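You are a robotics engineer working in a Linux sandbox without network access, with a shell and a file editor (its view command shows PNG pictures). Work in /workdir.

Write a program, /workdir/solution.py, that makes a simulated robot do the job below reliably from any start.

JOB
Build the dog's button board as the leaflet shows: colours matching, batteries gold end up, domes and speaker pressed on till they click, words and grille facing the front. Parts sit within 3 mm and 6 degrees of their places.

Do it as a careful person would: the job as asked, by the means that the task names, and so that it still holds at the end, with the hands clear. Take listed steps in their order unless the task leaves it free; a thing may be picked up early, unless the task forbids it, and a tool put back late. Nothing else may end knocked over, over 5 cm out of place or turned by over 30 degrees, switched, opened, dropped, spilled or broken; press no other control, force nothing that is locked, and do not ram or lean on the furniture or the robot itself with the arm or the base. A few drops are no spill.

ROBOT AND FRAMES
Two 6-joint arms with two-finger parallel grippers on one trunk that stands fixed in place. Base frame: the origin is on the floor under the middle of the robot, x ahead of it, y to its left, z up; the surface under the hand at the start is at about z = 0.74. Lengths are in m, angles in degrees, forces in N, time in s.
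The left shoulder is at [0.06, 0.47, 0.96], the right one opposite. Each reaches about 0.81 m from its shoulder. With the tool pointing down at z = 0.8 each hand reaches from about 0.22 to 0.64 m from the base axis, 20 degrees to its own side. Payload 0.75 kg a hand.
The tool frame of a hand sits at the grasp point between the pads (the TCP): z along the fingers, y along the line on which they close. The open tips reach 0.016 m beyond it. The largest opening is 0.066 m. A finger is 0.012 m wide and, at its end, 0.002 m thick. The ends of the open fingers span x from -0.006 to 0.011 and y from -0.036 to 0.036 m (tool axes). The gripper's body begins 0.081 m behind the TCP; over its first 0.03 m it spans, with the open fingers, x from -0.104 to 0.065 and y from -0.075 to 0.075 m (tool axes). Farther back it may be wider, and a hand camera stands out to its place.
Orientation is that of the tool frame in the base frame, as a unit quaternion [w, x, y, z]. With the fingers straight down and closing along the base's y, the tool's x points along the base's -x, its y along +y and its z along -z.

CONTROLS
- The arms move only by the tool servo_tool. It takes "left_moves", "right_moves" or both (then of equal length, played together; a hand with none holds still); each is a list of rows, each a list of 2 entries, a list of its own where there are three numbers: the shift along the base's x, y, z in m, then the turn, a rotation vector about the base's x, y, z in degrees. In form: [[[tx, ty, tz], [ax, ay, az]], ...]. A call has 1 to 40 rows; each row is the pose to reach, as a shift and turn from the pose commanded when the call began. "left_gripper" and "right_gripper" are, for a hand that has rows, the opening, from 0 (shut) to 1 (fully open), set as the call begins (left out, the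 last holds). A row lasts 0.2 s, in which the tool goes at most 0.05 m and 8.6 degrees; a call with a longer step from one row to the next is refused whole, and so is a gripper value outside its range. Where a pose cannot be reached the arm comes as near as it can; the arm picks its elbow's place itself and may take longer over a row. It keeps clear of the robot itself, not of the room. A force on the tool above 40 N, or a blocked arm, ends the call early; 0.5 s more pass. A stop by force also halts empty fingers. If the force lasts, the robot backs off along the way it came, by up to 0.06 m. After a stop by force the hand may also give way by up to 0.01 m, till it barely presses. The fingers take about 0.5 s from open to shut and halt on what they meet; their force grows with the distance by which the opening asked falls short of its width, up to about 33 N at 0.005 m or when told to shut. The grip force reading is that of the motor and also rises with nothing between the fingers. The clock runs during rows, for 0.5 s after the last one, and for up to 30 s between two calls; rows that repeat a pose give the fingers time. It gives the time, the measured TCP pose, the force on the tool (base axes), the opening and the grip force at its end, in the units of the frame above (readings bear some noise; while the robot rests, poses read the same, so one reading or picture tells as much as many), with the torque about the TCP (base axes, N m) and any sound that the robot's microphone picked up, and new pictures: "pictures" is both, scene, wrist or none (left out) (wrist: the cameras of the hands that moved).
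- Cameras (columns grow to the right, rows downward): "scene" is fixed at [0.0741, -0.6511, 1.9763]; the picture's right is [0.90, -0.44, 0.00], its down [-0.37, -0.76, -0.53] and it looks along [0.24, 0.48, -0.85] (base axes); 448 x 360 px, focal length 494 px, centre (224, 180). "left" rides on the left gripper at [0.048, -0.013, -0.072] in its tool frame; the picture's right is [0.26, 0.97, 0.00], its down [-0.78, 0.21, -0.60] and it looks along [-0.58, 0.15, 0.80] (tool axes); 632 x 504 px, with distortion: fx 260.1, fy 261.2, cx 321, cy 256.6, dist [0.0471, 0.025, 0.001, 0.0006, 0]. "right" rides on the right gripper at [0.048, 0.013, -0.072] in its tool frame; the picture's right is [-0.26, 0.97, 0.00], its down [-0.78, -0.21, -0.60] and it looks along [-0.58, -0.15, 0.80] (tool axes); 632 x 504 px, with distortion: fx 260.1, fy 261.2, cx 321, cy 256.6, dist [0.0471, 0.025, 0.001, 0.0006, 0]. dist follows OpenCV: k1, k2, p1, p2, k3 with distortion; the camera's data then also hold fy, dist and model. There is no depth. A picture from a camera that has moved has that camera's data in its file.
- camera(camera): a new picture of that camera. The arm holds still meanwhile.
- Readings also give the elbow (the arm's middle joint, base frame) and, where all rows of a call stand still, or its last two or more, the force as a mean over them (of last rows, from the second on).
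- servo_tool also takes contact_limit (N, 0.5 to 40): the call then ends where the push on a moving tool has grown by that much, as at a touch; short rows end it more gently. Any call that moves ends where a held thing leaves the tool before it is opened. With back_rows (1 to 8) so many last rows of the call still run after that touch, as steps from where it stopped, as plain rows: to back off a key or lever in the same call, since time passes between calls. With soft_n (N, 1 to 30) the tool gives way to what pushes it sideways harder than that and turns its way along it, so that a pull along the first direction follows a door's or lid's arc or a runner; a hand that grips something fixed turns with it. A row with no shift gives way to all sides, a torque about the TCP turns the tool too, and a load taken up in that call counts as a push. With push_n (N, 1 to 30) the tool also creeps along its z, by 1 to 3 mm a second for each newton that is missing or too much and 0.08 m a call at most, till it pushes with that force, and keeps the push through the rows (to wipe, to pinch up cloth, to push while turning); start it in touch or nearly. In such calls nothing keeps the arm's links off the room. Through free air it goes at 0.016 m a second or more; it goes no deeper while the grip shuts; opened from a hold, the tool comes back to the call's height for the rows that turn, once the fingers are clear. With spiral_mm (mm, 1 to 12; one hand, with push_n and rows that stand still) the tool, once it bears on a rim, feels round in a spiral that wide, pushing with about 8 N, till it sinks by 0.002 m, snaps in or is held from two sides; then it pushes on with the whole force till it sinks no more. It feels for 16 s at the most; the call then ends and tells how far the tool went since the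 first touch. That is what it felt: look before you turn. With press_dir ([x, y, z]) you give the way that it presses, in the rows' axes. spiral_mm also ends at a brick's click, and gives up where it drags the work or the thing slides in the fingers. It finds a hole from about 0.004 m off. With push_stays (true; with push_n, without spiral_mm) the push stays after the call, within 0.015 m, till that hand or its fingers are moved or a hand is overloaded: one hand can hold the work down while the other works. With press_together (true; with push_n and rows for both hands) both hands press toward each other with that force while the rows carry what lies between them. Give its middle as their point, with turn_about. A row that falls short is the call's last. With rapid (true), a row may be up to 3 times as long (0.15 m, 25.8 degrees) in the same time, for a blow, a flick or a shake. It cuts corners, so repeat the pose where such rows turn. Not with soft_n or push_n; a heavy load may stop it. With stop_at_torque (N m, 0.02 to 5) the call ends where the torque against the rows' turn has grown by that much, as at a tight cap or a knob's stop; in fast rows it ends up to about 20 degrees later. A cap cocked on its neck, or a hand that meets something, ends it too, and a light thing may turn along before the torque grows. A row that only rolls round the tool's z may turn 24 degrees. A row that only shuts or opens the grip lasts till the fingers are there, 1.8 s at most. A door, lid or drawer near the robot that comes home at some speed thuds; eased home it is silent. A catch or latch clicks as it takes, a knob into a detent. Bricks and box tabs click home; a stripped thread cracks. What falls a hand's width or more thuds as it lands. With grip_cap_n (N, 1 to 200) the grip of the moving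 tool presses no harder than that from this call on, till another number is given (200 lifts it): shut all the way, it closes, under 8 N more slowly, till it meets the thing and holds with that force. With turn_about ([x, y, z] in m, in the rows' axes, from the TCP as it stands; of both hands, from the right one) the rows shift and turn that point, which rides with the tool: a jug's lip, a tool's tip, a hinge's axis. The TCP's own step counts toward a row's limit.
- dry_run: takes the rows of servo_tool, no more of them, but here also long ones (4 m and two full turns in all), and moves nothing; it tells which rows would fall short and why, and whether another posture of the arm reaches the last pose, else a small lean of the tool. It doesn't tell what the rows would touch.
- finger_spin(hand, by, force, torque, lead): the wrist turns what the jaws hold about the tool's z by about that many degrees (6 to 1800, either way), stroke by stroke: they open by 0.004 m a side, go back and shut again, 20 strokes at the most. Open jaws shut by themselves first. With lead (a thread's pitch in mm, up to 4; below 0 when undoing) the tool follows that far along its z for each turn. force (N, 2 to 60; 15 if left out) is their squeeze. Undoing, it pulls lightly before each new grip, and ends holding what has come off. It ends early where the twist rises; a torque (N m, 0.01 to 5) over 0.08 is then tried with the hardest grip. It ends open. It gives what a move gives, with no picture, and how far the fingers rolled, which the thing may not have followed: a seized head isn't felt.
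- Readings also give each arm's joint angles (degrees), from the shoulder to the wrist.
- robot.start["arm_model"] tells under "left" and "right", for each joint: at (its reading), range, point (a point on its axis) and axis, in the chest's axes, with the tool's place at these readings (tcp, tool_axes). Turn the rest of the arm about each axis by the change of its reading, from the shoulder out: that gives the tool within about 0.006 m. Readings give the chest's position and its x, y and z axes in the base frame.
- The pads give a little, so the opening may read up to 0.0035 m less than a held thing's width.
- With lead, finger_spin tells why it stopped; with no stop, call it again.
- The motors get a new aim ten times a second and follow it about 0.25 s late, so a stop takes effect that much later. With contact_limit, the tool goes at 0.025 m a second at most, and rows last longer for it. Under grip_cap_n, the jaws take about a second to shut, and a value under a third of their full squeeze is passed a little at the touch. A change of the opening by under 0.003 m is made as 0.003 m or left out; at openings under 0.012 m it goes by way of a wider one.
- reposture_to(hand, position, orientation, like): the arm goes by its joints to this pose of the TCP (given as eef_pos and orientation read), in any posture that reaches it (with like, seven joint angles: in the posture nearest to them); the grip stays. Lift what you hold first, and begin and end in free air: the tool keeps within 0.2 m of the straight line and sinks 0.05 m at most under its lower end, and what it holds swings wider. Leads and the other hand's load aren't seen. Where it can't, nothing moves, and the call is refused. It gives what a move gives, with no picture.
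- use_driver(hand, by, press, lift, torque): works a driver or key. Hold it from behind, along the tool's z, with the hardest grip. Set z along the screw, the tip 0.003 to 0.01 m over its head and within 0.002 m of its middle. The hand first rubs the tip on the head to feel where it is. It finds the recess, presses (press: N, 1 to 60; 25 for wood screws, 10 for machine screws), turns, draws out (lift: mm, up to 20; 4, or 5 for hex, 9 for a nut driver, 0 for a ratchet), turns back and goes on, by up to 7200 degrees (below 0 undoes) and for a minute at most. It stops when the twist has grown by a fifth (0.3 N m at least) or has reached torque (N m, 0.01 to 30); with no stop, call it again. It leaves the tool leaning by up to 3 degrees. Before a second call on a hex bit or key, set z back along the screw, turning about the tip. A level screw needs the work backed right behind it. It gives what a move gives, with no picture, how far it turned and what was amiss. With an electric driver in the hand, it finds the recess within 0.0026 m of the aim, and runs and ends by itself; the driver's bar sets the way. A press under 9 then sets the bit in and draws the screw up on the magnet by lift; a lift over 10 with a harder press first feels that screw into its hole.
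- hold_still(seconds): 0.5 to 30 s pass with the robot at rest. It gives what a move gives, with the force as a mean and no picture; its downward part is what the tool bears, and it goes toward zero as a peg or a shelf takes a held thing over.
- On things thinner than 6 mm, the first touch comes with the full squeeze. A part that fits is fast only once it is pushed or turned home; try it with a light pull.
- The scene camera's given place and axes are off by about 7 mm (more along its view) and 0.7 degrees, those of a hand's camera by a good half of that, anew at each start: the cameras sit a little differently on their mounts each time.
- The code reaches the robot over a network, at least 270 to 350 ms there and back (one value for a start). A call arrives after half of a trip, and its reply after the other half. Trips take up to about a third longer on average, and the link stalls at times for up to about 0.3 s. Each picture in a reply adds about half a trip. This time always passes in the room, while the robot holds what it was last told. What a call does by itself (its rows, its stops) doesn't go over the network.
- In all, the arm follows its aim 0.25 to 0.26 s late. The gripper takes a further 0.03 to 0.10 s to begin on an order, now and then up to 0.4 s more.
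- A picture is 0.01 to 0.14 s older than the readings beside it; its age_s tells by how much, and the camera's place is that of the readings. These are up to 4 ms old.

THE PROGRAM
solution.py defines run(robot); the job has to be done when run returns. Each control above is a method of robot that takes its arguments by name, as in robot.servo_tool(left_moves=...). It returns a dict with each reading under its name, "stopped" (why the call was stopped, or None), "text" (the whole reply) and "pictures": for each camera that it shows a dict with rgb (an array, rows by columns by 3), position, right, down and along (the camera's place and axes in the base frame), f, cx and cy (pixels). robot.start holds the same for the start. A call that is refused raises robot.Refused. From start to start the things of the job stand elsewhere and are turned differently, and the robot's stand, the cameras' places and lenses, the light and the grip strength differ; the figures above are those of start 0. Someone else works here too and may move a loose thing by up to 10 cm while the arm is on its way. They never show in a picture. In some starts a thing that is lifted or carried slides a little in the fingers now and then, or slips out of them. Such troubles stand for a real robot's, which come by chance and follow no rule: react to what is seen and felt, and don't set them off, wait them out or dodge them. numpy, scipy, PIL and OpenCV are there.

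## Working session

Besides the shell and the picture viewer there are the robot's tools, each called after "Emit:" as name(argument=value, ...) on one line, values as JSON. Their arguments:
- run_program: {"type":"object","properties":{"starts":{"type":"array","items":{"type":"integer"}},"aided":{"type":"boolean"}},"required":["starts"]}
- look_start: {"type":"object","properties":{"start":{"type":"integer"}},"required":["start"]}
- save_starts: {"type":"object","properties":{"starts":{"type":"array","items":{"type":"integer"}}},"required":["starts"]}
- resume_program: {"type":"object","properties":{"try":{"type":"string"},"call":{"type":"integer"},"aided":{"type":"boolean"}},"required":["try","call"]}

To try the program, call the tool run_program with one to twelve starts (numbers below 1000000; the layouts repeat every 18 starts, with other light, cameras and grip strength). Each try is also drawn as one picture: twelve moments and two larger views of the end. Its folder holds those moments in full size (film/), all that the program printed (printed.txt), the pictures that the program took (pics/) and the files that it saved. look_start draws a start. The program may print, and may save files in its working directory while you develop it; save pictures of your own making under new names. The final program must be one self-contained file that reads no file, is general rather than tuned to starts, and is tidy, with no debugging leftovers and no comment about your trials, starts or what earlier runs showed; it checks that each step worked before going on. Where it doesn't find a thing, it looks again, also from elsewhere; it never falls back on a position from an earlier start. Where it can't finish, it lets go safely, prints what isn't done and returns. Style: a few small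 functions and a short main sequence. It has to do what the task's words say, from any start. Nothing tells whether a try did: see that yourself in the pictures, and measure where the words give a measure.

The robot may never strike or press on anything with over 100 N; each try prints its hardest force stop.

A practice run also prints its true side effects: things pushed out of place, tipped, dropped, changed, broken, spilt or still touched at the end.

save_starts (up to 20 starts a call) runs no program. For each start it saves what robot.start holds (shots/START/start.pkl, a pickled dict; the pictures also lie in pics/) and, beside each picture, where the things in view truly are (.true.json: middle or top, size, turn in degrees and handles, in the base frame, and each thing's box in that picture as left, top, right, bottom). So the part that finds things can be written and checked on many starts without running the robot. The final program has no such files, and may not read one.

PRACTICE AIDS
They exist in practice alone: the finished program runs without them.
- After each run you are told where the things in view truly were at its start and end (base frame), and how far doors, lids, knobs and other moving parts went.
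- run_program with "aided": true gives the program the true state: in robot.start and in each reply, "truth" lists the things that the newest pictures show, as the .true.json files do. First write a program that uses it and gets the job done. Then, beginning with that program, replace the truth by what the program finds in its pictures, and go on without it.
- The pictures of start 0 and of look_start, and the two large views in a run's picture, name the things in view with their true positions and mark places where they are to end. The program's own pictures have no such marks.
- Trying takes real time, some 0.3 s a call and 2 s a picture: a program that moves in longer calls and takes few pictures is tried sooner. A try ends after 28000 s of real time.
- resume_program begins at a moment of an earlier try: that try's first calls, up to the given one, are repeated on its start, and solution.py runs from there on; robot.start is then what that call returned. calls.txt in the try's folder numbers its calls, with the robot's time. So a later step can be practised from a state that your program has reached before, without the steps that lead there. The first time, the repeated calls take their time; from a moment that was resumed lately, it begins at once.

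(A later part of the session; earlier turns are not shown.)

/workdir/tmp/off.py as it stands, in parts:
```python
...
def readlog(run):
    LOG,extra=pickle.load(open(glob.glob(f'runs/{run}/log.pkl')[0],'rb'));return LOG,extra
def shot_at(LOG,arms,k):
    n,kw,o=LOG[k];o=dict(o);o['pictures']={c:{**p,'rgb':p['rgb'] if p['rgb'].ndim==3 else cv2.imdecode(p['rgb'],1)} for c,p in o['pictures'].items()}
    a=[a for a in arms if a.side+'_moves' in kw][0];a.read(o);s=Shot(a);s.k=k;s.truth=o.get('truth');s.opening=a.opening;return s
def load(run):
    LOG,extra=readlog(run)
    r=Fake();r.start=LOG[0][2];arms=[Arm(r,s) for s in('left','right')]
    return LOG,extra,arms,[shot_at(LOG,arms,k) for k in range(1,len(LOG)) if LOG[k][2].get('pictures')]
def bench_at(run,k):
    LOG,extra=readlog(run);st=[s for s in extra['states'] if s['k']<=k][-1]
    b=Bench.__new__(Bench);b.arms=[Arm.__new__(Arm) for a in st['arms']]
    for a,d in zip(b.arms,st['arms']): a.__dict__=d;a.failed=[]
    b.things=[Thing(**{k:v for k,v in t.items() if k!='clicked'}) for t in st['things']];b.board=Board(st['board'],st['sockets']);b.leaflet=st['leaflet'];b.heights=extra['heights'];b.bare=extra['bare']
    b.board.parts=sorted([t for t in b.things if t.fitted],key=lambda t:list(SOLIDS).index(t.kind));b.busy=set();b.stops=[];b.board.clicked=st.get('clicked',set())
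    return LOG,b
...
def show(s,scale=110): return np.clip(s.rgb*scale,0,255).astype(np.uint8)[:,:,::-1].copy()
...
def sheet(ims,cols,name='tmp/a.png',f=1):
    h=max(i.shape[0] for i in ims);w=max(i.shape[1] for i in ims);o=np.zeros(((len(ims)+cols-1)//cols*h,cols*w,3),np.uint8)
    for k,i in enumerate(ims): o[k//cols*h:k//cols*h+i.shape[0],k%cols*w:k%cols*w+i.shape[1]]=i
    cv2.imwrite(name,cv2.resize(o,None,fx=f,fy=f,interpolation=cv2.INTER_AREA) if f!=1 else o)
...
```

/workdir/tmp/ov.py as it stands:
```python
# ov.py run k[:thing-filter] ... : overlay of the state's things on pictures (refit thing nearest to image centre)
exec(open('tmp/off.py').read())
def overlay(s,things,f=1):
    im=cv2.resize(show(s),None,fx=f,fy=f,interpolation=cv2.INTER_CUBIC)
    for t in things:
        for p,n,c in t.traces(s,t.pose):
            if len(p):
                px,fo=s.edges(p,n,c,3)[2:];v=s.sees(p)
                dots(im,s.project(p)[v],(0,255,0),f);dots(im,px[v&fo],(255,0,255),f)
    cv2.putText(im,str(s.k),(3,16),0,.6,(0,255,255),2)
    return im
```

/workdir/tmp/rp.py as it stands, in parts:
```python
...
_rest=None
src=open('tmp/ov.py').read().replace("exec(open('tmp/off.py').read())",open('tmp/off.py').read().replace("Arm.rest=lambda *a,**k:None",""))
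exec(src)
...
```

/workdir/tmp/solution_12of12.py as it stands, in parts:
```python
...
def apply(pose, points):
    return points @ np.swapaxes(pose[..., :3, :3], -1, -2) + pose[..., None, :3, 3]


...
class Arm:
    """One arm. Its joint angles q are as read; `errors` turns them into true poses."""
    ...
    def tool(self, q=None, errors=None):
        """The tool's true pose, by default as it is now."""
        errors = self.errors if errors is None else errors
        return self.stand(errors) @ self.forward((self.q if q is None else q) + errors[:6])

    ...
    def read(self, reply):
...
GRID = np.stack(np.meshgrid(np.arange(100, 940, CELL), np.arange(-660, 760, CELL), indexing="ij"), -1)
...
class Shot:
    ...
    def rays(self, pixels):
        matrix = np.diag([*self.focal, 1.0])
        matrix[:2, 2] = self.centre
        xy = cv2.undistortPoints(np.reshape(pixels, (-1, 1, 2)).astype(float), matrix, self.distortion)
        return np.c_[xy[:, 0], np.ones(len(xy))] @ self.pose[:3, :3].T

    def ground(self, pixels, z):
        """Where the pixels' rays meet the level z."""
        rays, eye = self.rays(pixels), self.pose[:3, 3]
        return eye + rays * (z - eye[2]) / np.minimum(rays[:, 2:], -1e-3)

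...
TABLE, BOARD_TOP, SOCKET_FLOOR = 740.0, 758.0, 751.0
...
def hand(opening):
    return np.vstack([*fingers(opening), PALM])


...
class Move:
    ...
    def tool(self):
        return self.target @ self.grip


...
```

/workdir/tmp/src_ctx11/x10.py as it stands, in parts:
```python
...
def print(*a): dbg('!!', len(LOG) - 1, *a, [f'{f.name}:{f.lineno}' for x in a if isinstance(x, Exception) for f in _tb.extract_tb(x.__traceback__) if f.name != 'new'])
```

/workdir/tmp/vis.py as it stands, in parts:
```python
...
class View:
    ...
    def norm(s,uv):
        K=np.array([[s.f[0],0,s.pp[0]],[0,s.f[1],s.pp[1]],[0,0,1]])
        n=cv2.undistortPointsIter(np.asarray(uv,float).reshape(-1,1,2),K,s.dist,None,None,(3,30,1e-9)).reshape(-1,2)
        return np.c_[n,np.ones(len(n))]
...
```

```bash
cd /workdir && python3 - <<'EOF'
from PIL import Image, ImageDraw
import glob, json, numpy as np
d='runs/040_start111/'
files = sorted(glob.glob(d+'pics/*_right.png'), key=lambda f: int(f.split('/')[-1].split('_')[0]))[9:21]
W=Image.new('RGB',(632*3,504*4))
for i,f in enumerate(files):
    c=json.load(open(f[:-4]+'.json'))
    im=Image.open(f).convert('RGB'); ImageDraw.Draw(im).text((4,4),f.split('/')[-1]+str((1000*np.array(c['position'])).round()),fill='magenta'); W.paste(im,(632*(i%3),504*(i//3)))
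W.save('tmp/a.png')
EOF
```

```text
(no output)
```

View /workdir/tmp/a.png

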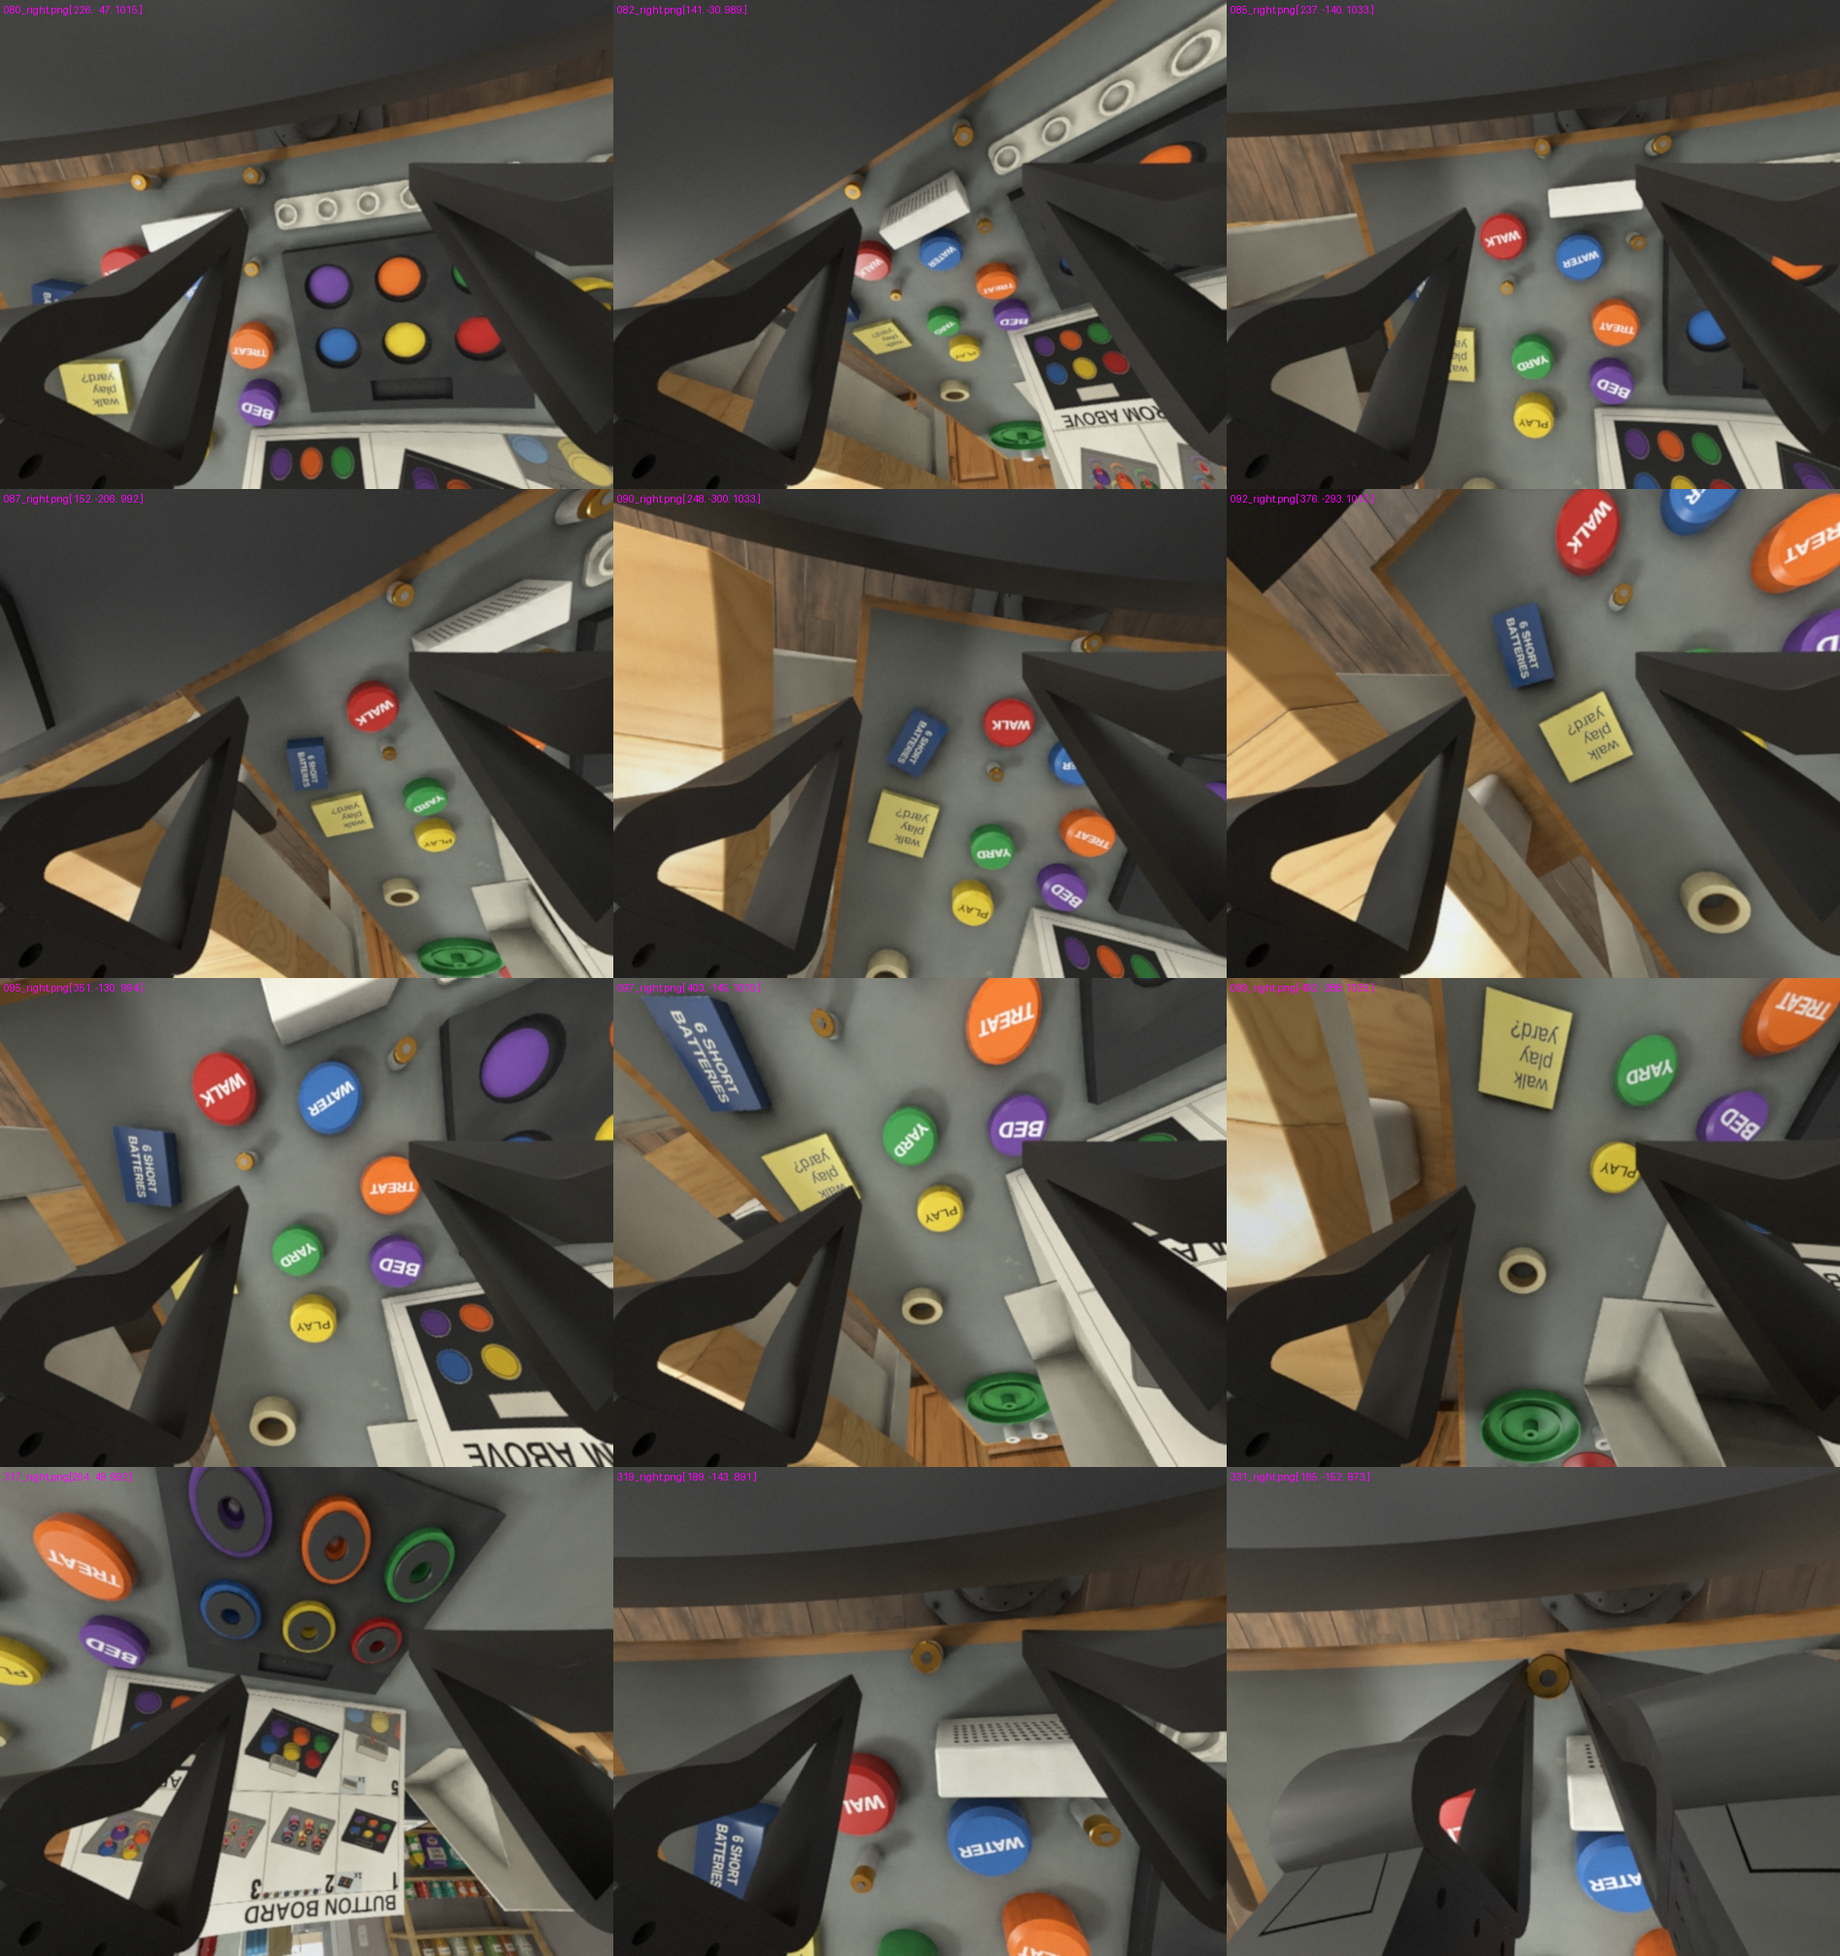

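```bash
cd /workdir && cat tmp/off.py; cat src/dev_log.py; cat tmp/sv.py; ls runs | grep -E "^03[4-8]" | tr '\n' ' '
```

```text
import sys,pickle,glob,time
exec(''.join(open(f).read() for f in sorted(glob.glob('src/[a-i]_*.py'))))
np.set_printoptions(precision=1,suppress=True,linewidth=200)
class Fake: pass
Arm.rest=lambda *a,**k:None
def readlog(run):
    LOG,extra=pickle.load(open(glob.glob(f'runs/{run}/log.pkl')[0],'rb'));return LOG,extra
def shot_at(LOG,arms,k):
    n,kw,o=LOG[k];o=dict(o);o['pictures']={c:{**p,'rgb':p['rgb'] if p['rgb'].ndim==3 else cv2.imdecode(p['rgb'],1)} for c,p in o['pictures'].items()}
    a=[a for a in arms if a.side+'_moves' in kw][0];a.read(o);s=Shot(a);s.k=k;s.truth=o.get('truth');s.opening=a.opening;return s
def load(run):
    LOG,extra=readlog(run)
    r=Fake();r.start=LOG[0][2];arms=[Arm(r,s) for s in('left','right')]
    return LOG,extra,arms,[shot_at(LOG,arms,k) for k in range(1,len(LOG)) if LOG[k][2].get('pictures')]
def bench_at(run,k):
    LOG,extra=readlog(run);st=[s for s in extra['states'] if s['k']<=k][-1]
    b=Bench.__new__(Bench);b.arms=[Arm.__new__(Arm) for a in st['arms']]
    for a,d in zip(b.arms,st['arms']): a.__dict__=d;a.failed=[]
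    b.things=[Thing(**{k:v for k,v in t.items() if k!='clicked'}) for t in st['things']];b.board=Board(st['board'],st['sockets']);b.leaflet=st['leaflet'];b.heights=extra['heights'];b.bare=extra['bare']
    b.board.parts=sorted([t for t in b.things if t.fitted],key=lambda t:list(SOLIDS).index(t.kind));b.busy=set();b.stops=[];b.board.clicked=st.get('clicked',set())
    return LOG,b
def commands(LOG,arms):
    cmd={'left':None,'right':None}
    for k,(n,kw,o) in enumerate(LOG[1:],1):
        if n=='reposture_to':
            P=shift(*1000*np.array(kw['position']));P[:3,:3]=Rotation.from_quat(np.roll(kw['orientation'],-1)).as_matrix();cmd[kw['hand']]=P
        for a in arms:
            if a.side+'_moves' in kw or kw.get('hand')==a.side:
                if n=='servo_tool':
                    if o['stopped'] or 'push_n' in kw: cmd[a.side]=None
                    if cmd[a.side] is not None:
                        r=kw[a.side+'_moves'][-1];cmd[a.side]=moved(cmd[a.side],np.r_[np.array(r[0])*1000,r[1]])
                q0=a.q;a.read(o);yield k,n,kw,o,a,cmd[a.side],q0
def show(s,scale=110): return np.clip(s.rgb*scale,0,255).astype(np.uint8)[:,:,::-1].copy()
def dots(im,px,col,f=1):
    for u in np.reshape(px,(-1,2)): cv2.circle(im,tuple(((u+.5)*f*16-8).astype(int)),12,col,-1,cv2.LINE_AA,4)
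def sheet(ims,cols,name='tmp/a.png',f=1):
    h=max(i.shape[0] for i in ims);w=max(i.shape[1] for i in ims);o=np.zeros(((len(ims)+cols-1)//cols*h,cols*w,3),np.uint8)
    for k,i in enumerate(ims): o[k//cols*h:k//cols*h+i.shape[0],k%cols*w:k%cols*w+i.shape[1]]=i
    cv2.imwrite(name,cv2.resize(o,None,fx=f,fy=f,interpolation=cv2.INTER_AREA) if f!=1 else o)
def cached(n):
    A,S,board,sockets,T=pickle.load(open(f'tmp/S{n}.pkl','rb'))
    arms=[Arm.__new__(Arm) for a in A];shots=[Shot.__new__(Shot) for s in S]
    for a,d in zip(arms,A): a.__dict__=d
    for s,d in zip(shots,S): s.__dict__=d;s.arm=arms[s.arm];s.patches={};s.rgb=s.rgb.astype(np.float32)
    return arms,shots,board,sockets,T
def crop(s,P,r,f=3,scale=110):
    u=s.project(np.array(P,float));M=np.array([[f,0,f*(r-u[0])],[0,f,f*(r-u[1])]],float)
    return cv2.warpAffine(show(s,scale),M,(int(2*r*f),int(2*r*f)),flags=cv2.INTER_CUBIC),(lambda px:(px-u+r)*f)
def dot(im,px,col):
    for u in np.reshape(px,(-1,2)): cv2.circle(im,tuple((u*16).astype(int)),14,col,-1,cv2.LINE_AA,4)


# ================= development wrapper (not part of the final program)
import pickle as _pickle, time as _time, traceback as _tb
_f = open('dbg.txt', 'w')
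np.set_printoptions(precision=1, suppress=True, linewidth=220)
def dbg(*a): _f.write(' '.join(str(x) for x in a) + '\n'); _f.flush()
LOG, STATES, _B = [], [], []
class Spy:
    def __init__(s, robot): s.r = robot; s.start = robot.start; s.Refused = robot.Refused; LOG.append(('start', {}, robot.start))
    def __getattr__(s, n):
        def f(**kw):
            o = getattr(s.r, n)(**kw); c = dict(o)
            c['pictures'] = {k: {**p, 'rgb': cv2.imencode('.png', p['rgb'], [cv2.IMWRITE_PNG_COMPRESSION, 1])[1]} for k, p in (o.get('pictures') or {}).items()}
            LOG.append((n, kw, c))
            if o.get('heard'): dbg('      heard', len(LOG) - 1, o['heard'])
            return o
        return f
def _state(b):
    return dict(k=len(LOG) - 1, arms=[{k: copy(v) for k, v in a.__dict__.items() if k not in ('robot', 'reply')} for a in b.arms], busy=[a.side for a in b.busy],
                things=[dict(t.__dict__) for t in b.things], board=b.board.pose, sockets=b.board.sockets, leaflet=b.leaflet, clicked=set(b.board.clicked))
def _truth(thing):
    for n, kw, o in LOG[::-1]:
        if o.get('pictures'):
            T = [t for t in o.get('truth') or [] if thing.kind in t['name'] and (thing.kind in ('battery', 'speaker') or thing.colour in t['name'])]
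            B = [t for t in o.get('truth') or [] if t['name'] == 'button board']
            if not T: return ''
            t = min(T, key=lambda t: norm(np.array(t['centre']) * 1000 - thing.middle)); y = lambda t: [v for k, v in t.items() if 'yaw' in k or 'turn' in k]
            return f"true {np.array(t['centre']) * 1000} {y(t)} board {np.array(B[0]['centre']) * 1000 if B else ''} {y(B[0]) if B else ''}"
def _wrap(owner, name, after=None, before=None):
    old = owner[name] if isinstance(owner, dict) else getattr(owner, name)
    def new(*a, **k):
        s = before(*a, **k) if before else None
        r = old(*a, **k)
        if after: after(s, r, *a, **k)
        return r
    owner.__setitem__(name, new) if isinstance(owner, dict) else setattr(owner, name, new)
_G, _V = globals(), [False]
def _desc(a, T):
    az = bearing(T[:3, 1]) - 90; tilt = np.degrees(np.arctan2(T[:2, 2] @ [np.cos(np.radians(az)), np.sin(np.radians(az))], -T[2, 2]))
    return f'({T[0,3]:.0f},{T[1,3]:.0f}) az{wrap(az):.0f} t{tilt:.0f} J3 {a.joints(T)[2]:.0f}'
def _adv(b, t, m):
    STATES.append(_state(b)); _V[0] = True
    dbg('##', len(LOG) - 1, t, b.board.fault(t), m.arm.side, _desc(m.arm, t.pose @ m.grip), '->', _desc(m.arm, m.target @ m.grip), 'FINAL' if m.final else 'stage', round(m.cost, 1), 'lean', np.degrees(np.arccos(min(m.target[2, 2], 1))).round(), 'cpu', round(_time.process_time()))
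_wrap(_G, 'advance', lambda s, r, b, t, m: dbg('   => fitted', t.fitted, b.board.fault(t)), _adv)
_wrap(_G, 'fit', lambda s, r, t, shots, *a: _V[0] and dbg('    fit', len(LOG) - 1, 'board' if isinstance(t, Board) else t, np.round(r * 100), gap(s, t.pose)), lambda t, *a: t.pose)
_wrap(_G, 'read_word', lambda s, r, t, shots: _V[0] and dbg('    word', r, gap(s, t.pose)[5].round(1)), lambda t, *a: t.pose)
_wrap(_G, 'read_grille', lambda s, r, t, shots: dbg('    grille', len(LOG) - 1, r, t.pose[:3, 0], t.pose[:3, 2]))
_wrap(_G, 'measure', lambda s, r, b, t, shots: dbg('    measure', len(LOG) - 1, t, r, gap(b.seat(t), t.pose), b.fault(t), _truth(t)))
_wrap(_G, 'put', lambda s, r, b, t, m, *k: dbg('    PUT' if r else '    RIM', len(LOG) - 1, t, k, turn(Z, -m.arm.heading(m.tool[:3, 3]))[:3, :3] @ gap(m.tool, m.arm.tool())[:3], gap(m.tool, m.arm.tool())[3:]))
_wrap(_G, 'carry', lambda s, r, b, t, m: r or dbg('    RECARRY', len(LOG) - 1))
_wrap(_G, 'plan', lambda s, r, b, t, holding=None: holding and dbg('    REPLAN', len(LOG) - 1, r.final, r.cost))
_wrap(_G, 'review', None, lambda b, k: dbg('  review', len(LOG) - 1, k))
_wrap(Board, 'follow', lambda s, r, b, shots: r or dbg('    BOARDLOST', len(LOG) - 1))
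_C = []
def _descend(s, r, a, goal, depth=0):
    R = turn(Z, -a.heading(goal[:3, 3]))[:3, :3]
    def e(t): h = (t - goal)[2, 3]; return np.r_[(R @ (t - a.over(goal, h))[:3, 3])[:2], h]
    dbg('    descend', len(LOG) - 1, r, 'J3', a.q[2].round(), *[e(t) for t in _C[s:]], 'rot', gap(goal, a.tool())[3:], 'Fz', a.force[2], 'open', round(a.opening, 1))
_wrap(Arm, 'step', lambda s, r, a, q: _C.append(a.tool()))
_wrap(Arm, 'descend', _descend, lambda *a: len(_C))
def _push(s, r, a, n=None, **k):
    s, first = s; h = a.heading(s[:3, 3]); R = turn(Z, -h)[:3, :3]; o = LOG[-2][2]
    dbg('    push' if n else '    FEEL', len(LOG) - 2, n or k, 'went', R @ gap(s, a.tool())[:3], gap(s, a.tool())[3:], 'Fz', [e[2][a.side + '_force'][2] for e in LOG[first:]], 'F', R @ o[a.side + '_force'], (o['stopped'] or '')[:80])
_wrap(Arm, 'slide', lambda s, r, a, x, y: dbg('    slide', len(LOG) - 1, np.r_[x, y], gap(s, a.tool()), a.force), lambda a, *x: a.tool())
_wrap(_G, 'draw_near', lambda s, r, b: dbg('## drawn', len(LOG) - 1, s[:3, 3], gap(s, b.board.pose)), lambda b: b.board.pose)
_wrap(Arm, 'push', _push, lambda a, *x, **k: (a.tool(), len(LOG)))
_wrap(Arm, 'feel', _push, lambda a, *x, **k: (a.tool(), len(LOG)))
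def _upd(b, shots): _V[0] = False
_wrap(Bench, 'update', lambda s, r, b, shots: dbg('  update', len(LOG) - 1, len(shots), [sum(t.kind == k for t in b.things) for k in SOLIDS], [(str(t), t.middle, t.pose[2, 2].round(2)) for t in b.things if not t.fitted and (t.perched or not t.upright)], 'cpu', round(_time.process_time())), _upd)
_wrap(Bench, '__init__', lambda s, r, b, robot: _B.append(b))
_print = print
def print(*a): _print(*[str(x)[:70] for x in a]); dbg('!!', len(LOG) - 1, *a, [f'{f.name}:{f.lineno}' for x in a if isinstance(x, Exception) for f in _tb.extract_tb(x.__traceback__) if f.name != 'new'])
_run = run
def run(robot):
    try: _run(Spy(robot))
    except Exception: _print('CRASH', _tb.format_exc()[-900:]); dbg('!! CRASH', _tb.format_exc())
    finally:
        b = _B[0]; STATES.append(_state(b))
        _pickle.dump((LOG, dict(states=STATES, heights=b.heights, bare=getattr(b, 'bare', None))), open('log.pkl', 'wb'))
        _print('fitted', [sum(t.kind == k and t.fitted for t in b.things) for k in SOLIDS], 'calls', len(LOG))
exec(open('tmp/rp.py').read())
np.set_printoptions(precision=1)
for run in sys.argv[1:]:
    r=Replay(run);b=Bench(r);info=[]
    _fit=fit
    def fit(t,s,*a):
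        p=t.pose;o=_fit(t,s,*a)
        if isinstance(t,Fingertips): info.append(f'{o.sum():.2f} {(inv(p)@t.pose)[:3,3]}')
        return o
    _fl=find_leaflet
    def find_leaflet(shots,board):
        info.append(str([sum(len(list(landmarks(s,b.board,[],8))) for s in shots if s.arm is a) for a in b.arms]))
        L=_fl(shots,board)
        return L
    _u=Bench.update
    def u(s,shots):
        _u(s,shots);info.append(str([s.missing(k) for k in COUNTS]))
        T={}
        for n,kw,o in r.LOG[:r.k+1]:
            for t in o.get('truth') or []: T[t['name']]=np.array(t['centre'])*1000
        E=np.array([min((t.middle-c for n,c in T.items() if t.kind in n),key=norm) for t in s.things if any(t.kind in n for n in T)])
        E=E[norm(E,axis=1)<15];info.append(f'err n{len(E)} {E.mean(0)[:2]} sd {E.std(0)[:2]}')
        if r.k+3>len(r.LOG) or r.k>=r.extra['states'][0]['k']:
            if any(map(s.missing,COUNTS)): raise Trouble('log ends')
    Bench.update=u
    try: b.survey()
    except (Trouble,AssertionError,IndexError) as e: info.append(repr(e))
    print(run[4:],*info,'stand z',np.array([a.errors[14] for a in b.arms]),flush=True)
    fit=_fit;find_leaflet=_fl;Bench.update=_u
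034_start40 034_start47 034_start56 034_start61 034_start69 034_start70 035_start200 035_start201 035_start202 035_start203 035_start204 035_start205 035_start206 035_start207 035_start208 035_start209 035_start210 035_start211 036_start56 036_start73 036_start75 036_start77 036_start82 036_start85 037_start72 037_start75 037_start78 037_start80 037_start81 037_start84 038_start86 038_start89 038_start91 038_start93 038_start95 038_start96 
```

```bash
cd /workdir && cat tmp/rp.py; cat > tmp/wb.py <<'EOF'
# orthographic views of the right end of the table, from single pictures, on several levels
exec(open('tmp/ov.py').read())
run=sys.argv[1]
LOG,b=bench_at(run,10**6)
ks=[k for k in range(1,110) if 'right' in (LOG[k][2].get('pictures') or {})]
S=[shot_at(LOG,b.arms,k) for k in ks]
S=sorted(S,key=lambda s:s.pose[1,3])[:6]
print(b.board.pose[:3,3],[ (t['name'],t['centre']) for t in LOG[0][2]['truth'] if 'post' in t['name']])
ims=[]
for s in S:
    print(s.k,s.pose[:3,3]);im=show(s,90);cv2.putText(im,str(s.k),(3,16),0,.6,(0,255,255),2)
    ims.append(im)
sheet(ims,3)
EOF
python3 tmp/wb.py 037_start75
```

```text
# replay a logged run against the current source
_rest=None
src=open('tmp/ov.py').read().replace("exec(open('tmp/off.py').read())",open('tmp/off.py').read().replace("Arm.rest=lambda *a,**k:None",""))
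exec(src)
class Replay:
    class Refused(Exception): pass
    def __init__(s,run): s.LOG,s.extra=readlog(run);s.start=s.LOG[0][2];s.k=0
    def __getattr__(s,n):
        def f(**kw):
            s.k+=1;m,kw0,o=s.LOG[s.k];assert m==n and ('pictures' in kw)==('pictures' in kw0),(s.k,m,n)
            o=dict(o);o['pictures']={c:{**p,'rgb':cv2.imdecode(p['rgb'],1)} for c,p in o['pictures'].items()};return o
        return f
[401.7  95.4 739.8] []
68 [ 250.2 -295.6 1033.7]
70 [ 375.6 -289.9 1014.8]
76 [ 493.2 -286.4 1035.5]
66 [ 151.6 -203.2  990.7]
74 [ 402.6 -143.5 1009.9]
64 [ 238.1 -138.  1034.8]
```

View /workdir/tmp/a.png

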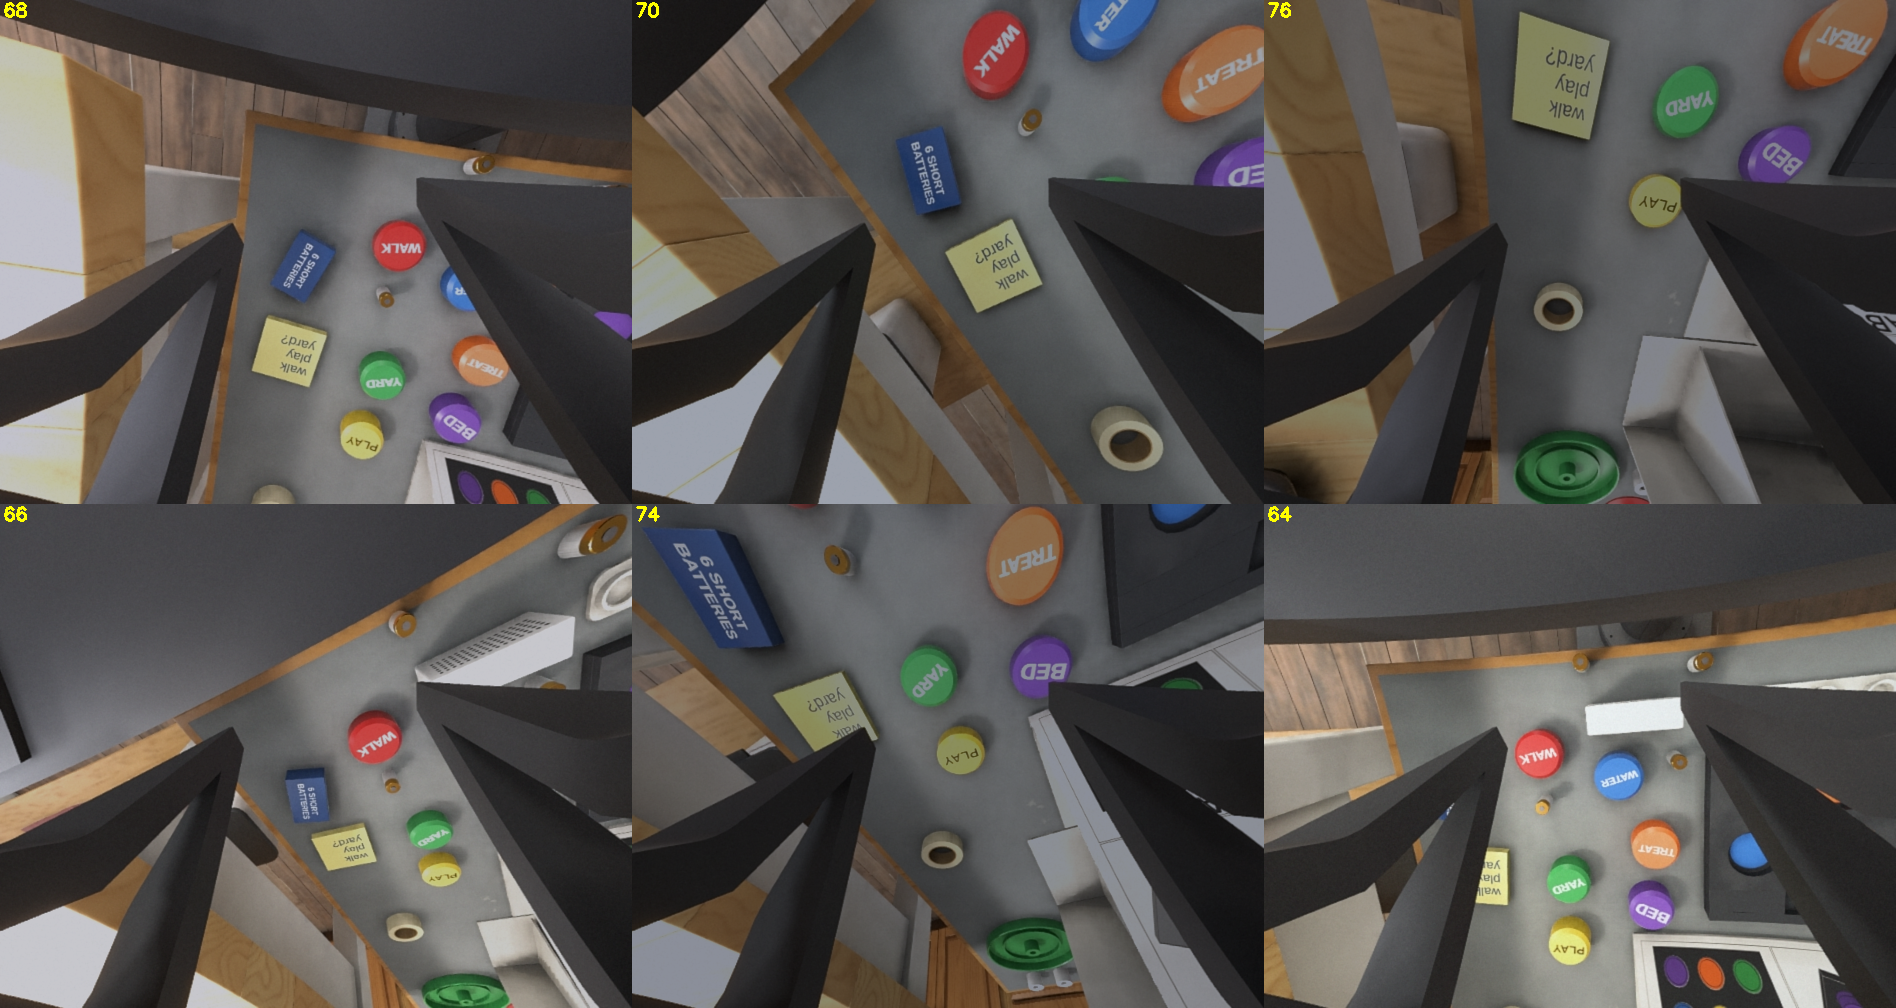

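```bash
cd /workdir && cat > tmp/wb2.py <<'EOF'
exec(open('tmp/ov.py').read())
LOG,b=bench_at('037_start75',10**6)
px={68:[(65,58),(85,270)],70:[(118,385),(138,410)],76:[(0,95),(76,275)],66:[(40,374),(160,451)],74:[(33,361),(158,466)]}
A=[];B=[]
for k,p in px.items():
    s=shot_at(LOG,b.arms,k)
    for r in s.rays(np.array(p)):
        n=np.array([-r[2],r[1]]);n/=norm(n);A.append(n);B.append(n@s.pose[1:3,3])
A=np.array(A);B=np.array(B);v=np.linalg.lstsq(A,B,rcond=None)[0];print('edge y,z',v,A@v-B)
s=shot_at(LOG,b.arms,68);print('corner',s.ground(np.array([65,58]),v[1]),'table corner',s.ground(np.array([247,111]),TABLE),s.ground(np.array([212,470]),TABLE))
EOF
python3 tmp/wb2.py; cat > tmp/hm.py <<'EOF'
exec(open('tmp/off.py').read())
ims=[]
for run in sys.argv[1:]:
    LOG,extra=readlog(run);h=extra['heights'];bare=extra['bare']
    im=cv2.applyColorMap(np.uint8(np.clip((h-TABLE)*1.5,0,255)),cv2.COLORMAP_JET);im[bare]=(120,120,120)
    im=im[::-1,::-1].copy();cv2.putText(im,run,(3,16),0,.6,(255,255,255),2)
    for y in range(-600,700,100): cv2.putText(im,str(y),(int((758-y)/2)-12,410),0,.35,(255,255,255),1)
    ims.append(im)
sheet(ims,2)
EOF
python3 tmp/hm.py 037_start72 037_start75 037_start78 037_start80 037_start81 037_start84
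```

```text
edge y,z [-430.2  889. ] [ -2.8  -2.6  13.7  14.7  -3.7  -5.1  -2.    5.7 -20.    1.7]
corner [[ 217.2 -426.5  889. ]] table corner [[ 190.6 -394.1  740. ]] [[ 659.  -390.8  740. ]]
```

View /workdir/tmp/a.png

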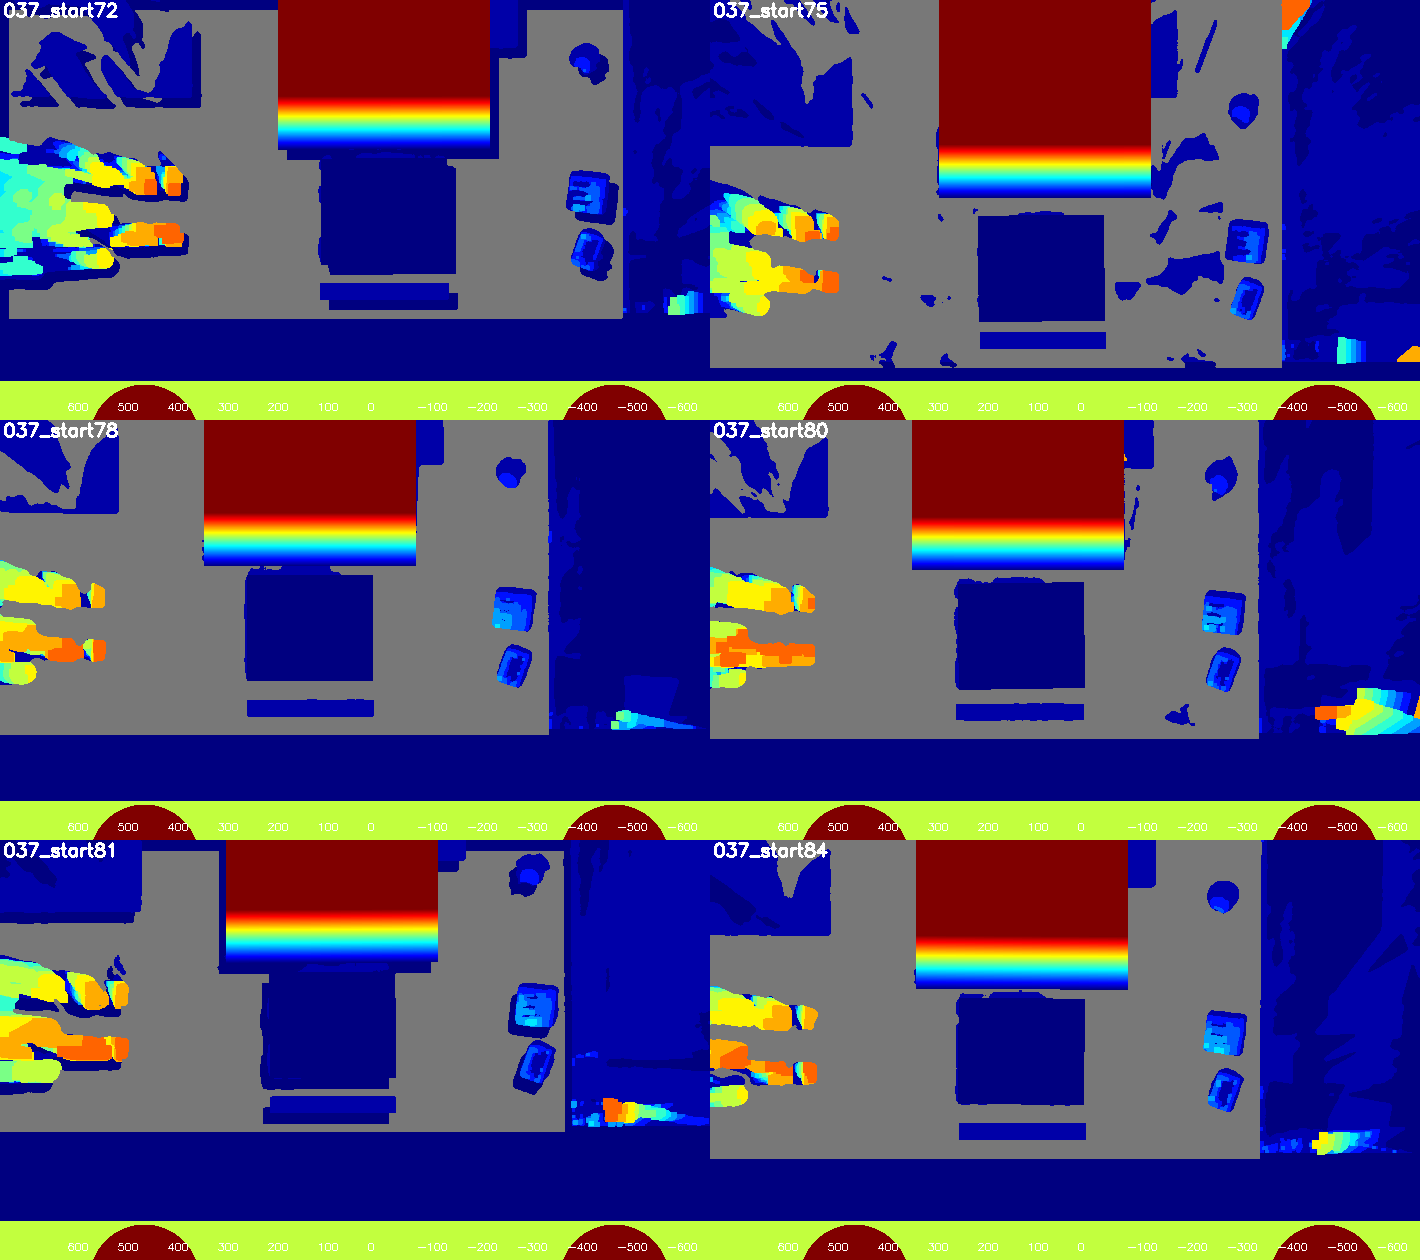

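```bash
cd /workdir && nproc && cat > tmp/wb3.py <<'EOF'
exec(open('tmp/off.py').read())
for run in sys.argv[1:]:
    LOG,extra=readlog(run);bare=extra['bare']
    if bare is None: continue
    st=extra['states'][-1];arms=[Arm.__new__(Arm) for a in st['arms']]
    for a,d in zip(arms,st['arms']): a.__dict__=d
    ends=GRID[0,bare[bare.any(1)].argmax(1),Y];end=np.median(ends)
    a=arms[1];best=[]
    for k,(n,kw,o) in enumerate(LOG):
        a.read(o);P=apply(a.tool(),hand(a.opening))
        d=norm(np.maximum(np.c_[P[:,1]-(end-40),P[:,2]-892,215-P[:,0]+0],0),axis=1).min();best.append(d)
    best=np.array(best)
    stops=[(k,o['stopped'][:70]) for k,(n,kw,o) in enumerate(LOG) if o.get('stopped')]
    print(run,'end',end,np.percentile(ends,[5,25,75]),'from leaflet',round(end-st['leaflet'][1,3]),'closest',best.min().round(),best.argmin(),'survey',best[:110].min().round(),stops[:4],flush=True)
EOF
ls runs | grep -E "^03[2-8]" | xargs -P 4 -n 6 python3 tmp/wb3.py 2>&1 | sort
```

```text
2
032_start11 end -486.0 [-488. -486. -486.] from leaflet -476 closest 68.0 300 survey 79.0 []
032_start20 end -382.0 [-386. -384. -380.] from leaflet -480 closest 50.0 73 survey 50.0 []
032_start22 end -366.0 [-370. -368. -364.] from leaflet -464 closest 37.0 73 survey 37.0 []
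032_start34 end -422.0 [-426. -424. -420.] from leaflet -473 closest 67.0 73 survey 67.0 []
033_start25 end -340.0 [-340. -340. -338.] from leaflet -479 closest 56.0 73 survey 56.0 []
033_start34 end -422.0 [-426. -424. -420.] from leaflet -470 closest 68.0 73 survey 68.0 []
033_start40 end -378.0 [-382. -380. -376.] from leaflet -482 closest 31.0 74 survey 31.0 []
033_start58 end -366.0 [-370. -368. -364.] from leaflet -468 closest 25.0 74 survey 25.0 []
033_start63 end -368.0 [-370. -370. -368.] from leaflet -464 closest 32.0 0 survey 32.0 []
034_start40 end -372.0 [-376. -374. -370.] from leaflet -476 closest 25.0 74 survey 25.0 []
034_start47 end -486.0 [-488. -486. -486.] from leaflet -479 closest 76.0 534 survey 81.0 []
034_start56 end -382.0 [-386. -384. -380.] from leaflet -460 closest 0.0 766 survey 45.0 [(285, 'stopped in row 6 (left hand): the held thing left the tool; the comman')]
034_start61 end -340.0 [-340. -340. -338.] from leaflet -479 closest 57.0 73 survey 57.0 []
034_start69 end -384.0 [-384. -384. -384.] from leaflet -479 closest 95.0 74 survey 95.0 []
034_start70 end -422.0 [-426. -424. -420.] from leaflet -471 closest 69.0 73 survey 69.0 []
035_start200 end -382.0 [-386. -384. -380.] from leaflet -478 closest 53.0 73 survey 53.0 []
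035_start201 end -384.0 [-384. -384. -384.] from leaflet -474 closest 78.0 69 survey 78.0 []
035_start202 end -378.0 [-382. -380. -376.] from leaflet -476 closest 39.0 73 survey 39.0 []
035_start203 end -336.0 [-338. -336. -336.] from leaflet -476 closest 87.0 69 survey 87.0 []
035_start204 end -336.0 [-338. -338. -336.] from leaflet -475 closest 73.0 73 survey 73.0 []
035_start205 end -340.0 [-340. -340. -338.] from leaflet -477 closest 60.0 73 survey 60.0 []
035_start206 end -336.0 [-338. -336. -336.] from leaflet -479 closest 64.0 74 survey 64.0 []
035_start207 end -384.0 [-384. -384. -382.] from leaflet -478 closest 71.0 73 survey 71.0 []
035_start208 end -442.0 [-444. -444. -442.] from leaflet -478 closest 80.0 74 survey 80.0 []
035_start209 end -488.0 [-488. -488. -486.] from leaflet -481 closest 76.0 69 survey 76.0 []
035_start210 end -340.0 [-342. -340. -340.] from leaflet -476 closest 57.0 74 survey 57.0 []
035_start211 end -432.0 [-436. -434. -432.] from leaflet -476 closest 73.0 74 survey 73.0 []
036_start56 end -382.0 [-386. -384. -380.] from leaflet -479 closest 10.0 556 survey 46.0 []
036_start73 end -334.0 [-336. -336. -334.] from leaflet -477 closest 83.0 67 survey 83.0 []
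036_start75 end -384.0 [-384. -384. -384.] from leaflet -474 closest 57.0 604 survey 81.0 [(795, 'stopped in row 2 (left hand): the held thing left the tool; the comman')]
036_start77 end -336.0 [-337.6 -336.  -336. ] from leaflet -476 closest 82.0 333 survey 83.0 [(882, 'stopped in row 3 (left hand): the force on the tool passed its limit a')]
036_start82 end -426.0 [-428.  -426.5 -424. ] from leaflet -463 closest 65.0 74 survey 65.0 []
036_start85 end -420.0 [-422. -422. -420.] from leaflet -464 closest 59.0 73 survey 59.0 []
037_start72 end -486.0 [-486. -486. -486.] from leaflet -477 closest 44.0 561 survey 74.0 []
037_start75 end -384.0 [-384. -384. -384.] from leaflet -474 closest 69.0 593 survey 80.0 []
037_start78 end -338.0 [-338. -338. -336.] from leaflet -477 closest 77.0 73 survey 77.0 []
037_start80 end -338.0 [-338. -338. -336.] from leaflet -480 closest 50.0 296 survey 67.0 []
037_start81 end -368.0 [-370. -370. -368.] from leaflet -462 closest 38.0 293 survey 62.0 []
037_start84 end -342.0 [-342. -342. -340.] from leaflet -478 closest 68.0 73 survey 68.0 []
038_start86 end -384.0 [-386. -386. -384.] from leaflet -476 closest 84.0 67 survey 84.0 []
038_start89 end -436.0 [-436. -436. -436.] from leaflet -476 closest 47.0 1001 survey 87.0 []
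038_start91 end -334.0 [-336. -334. -334.] from leaflet -477 closest 61.0 621 survey 76.0 []
038_start93 end -384.0 [-384. -384. -382.] from leaflet -474 closest 0.0 729 survey 82.0 []
038_start95 end -336.0 [-336. -336. -336.] from leaflet -476 closest 82.0 800 survey 86.0 []
038_start96 end -336.0 [-338. -338. -336.] from leaflet -475 closest 64.0 799 survey 71.0 []
```

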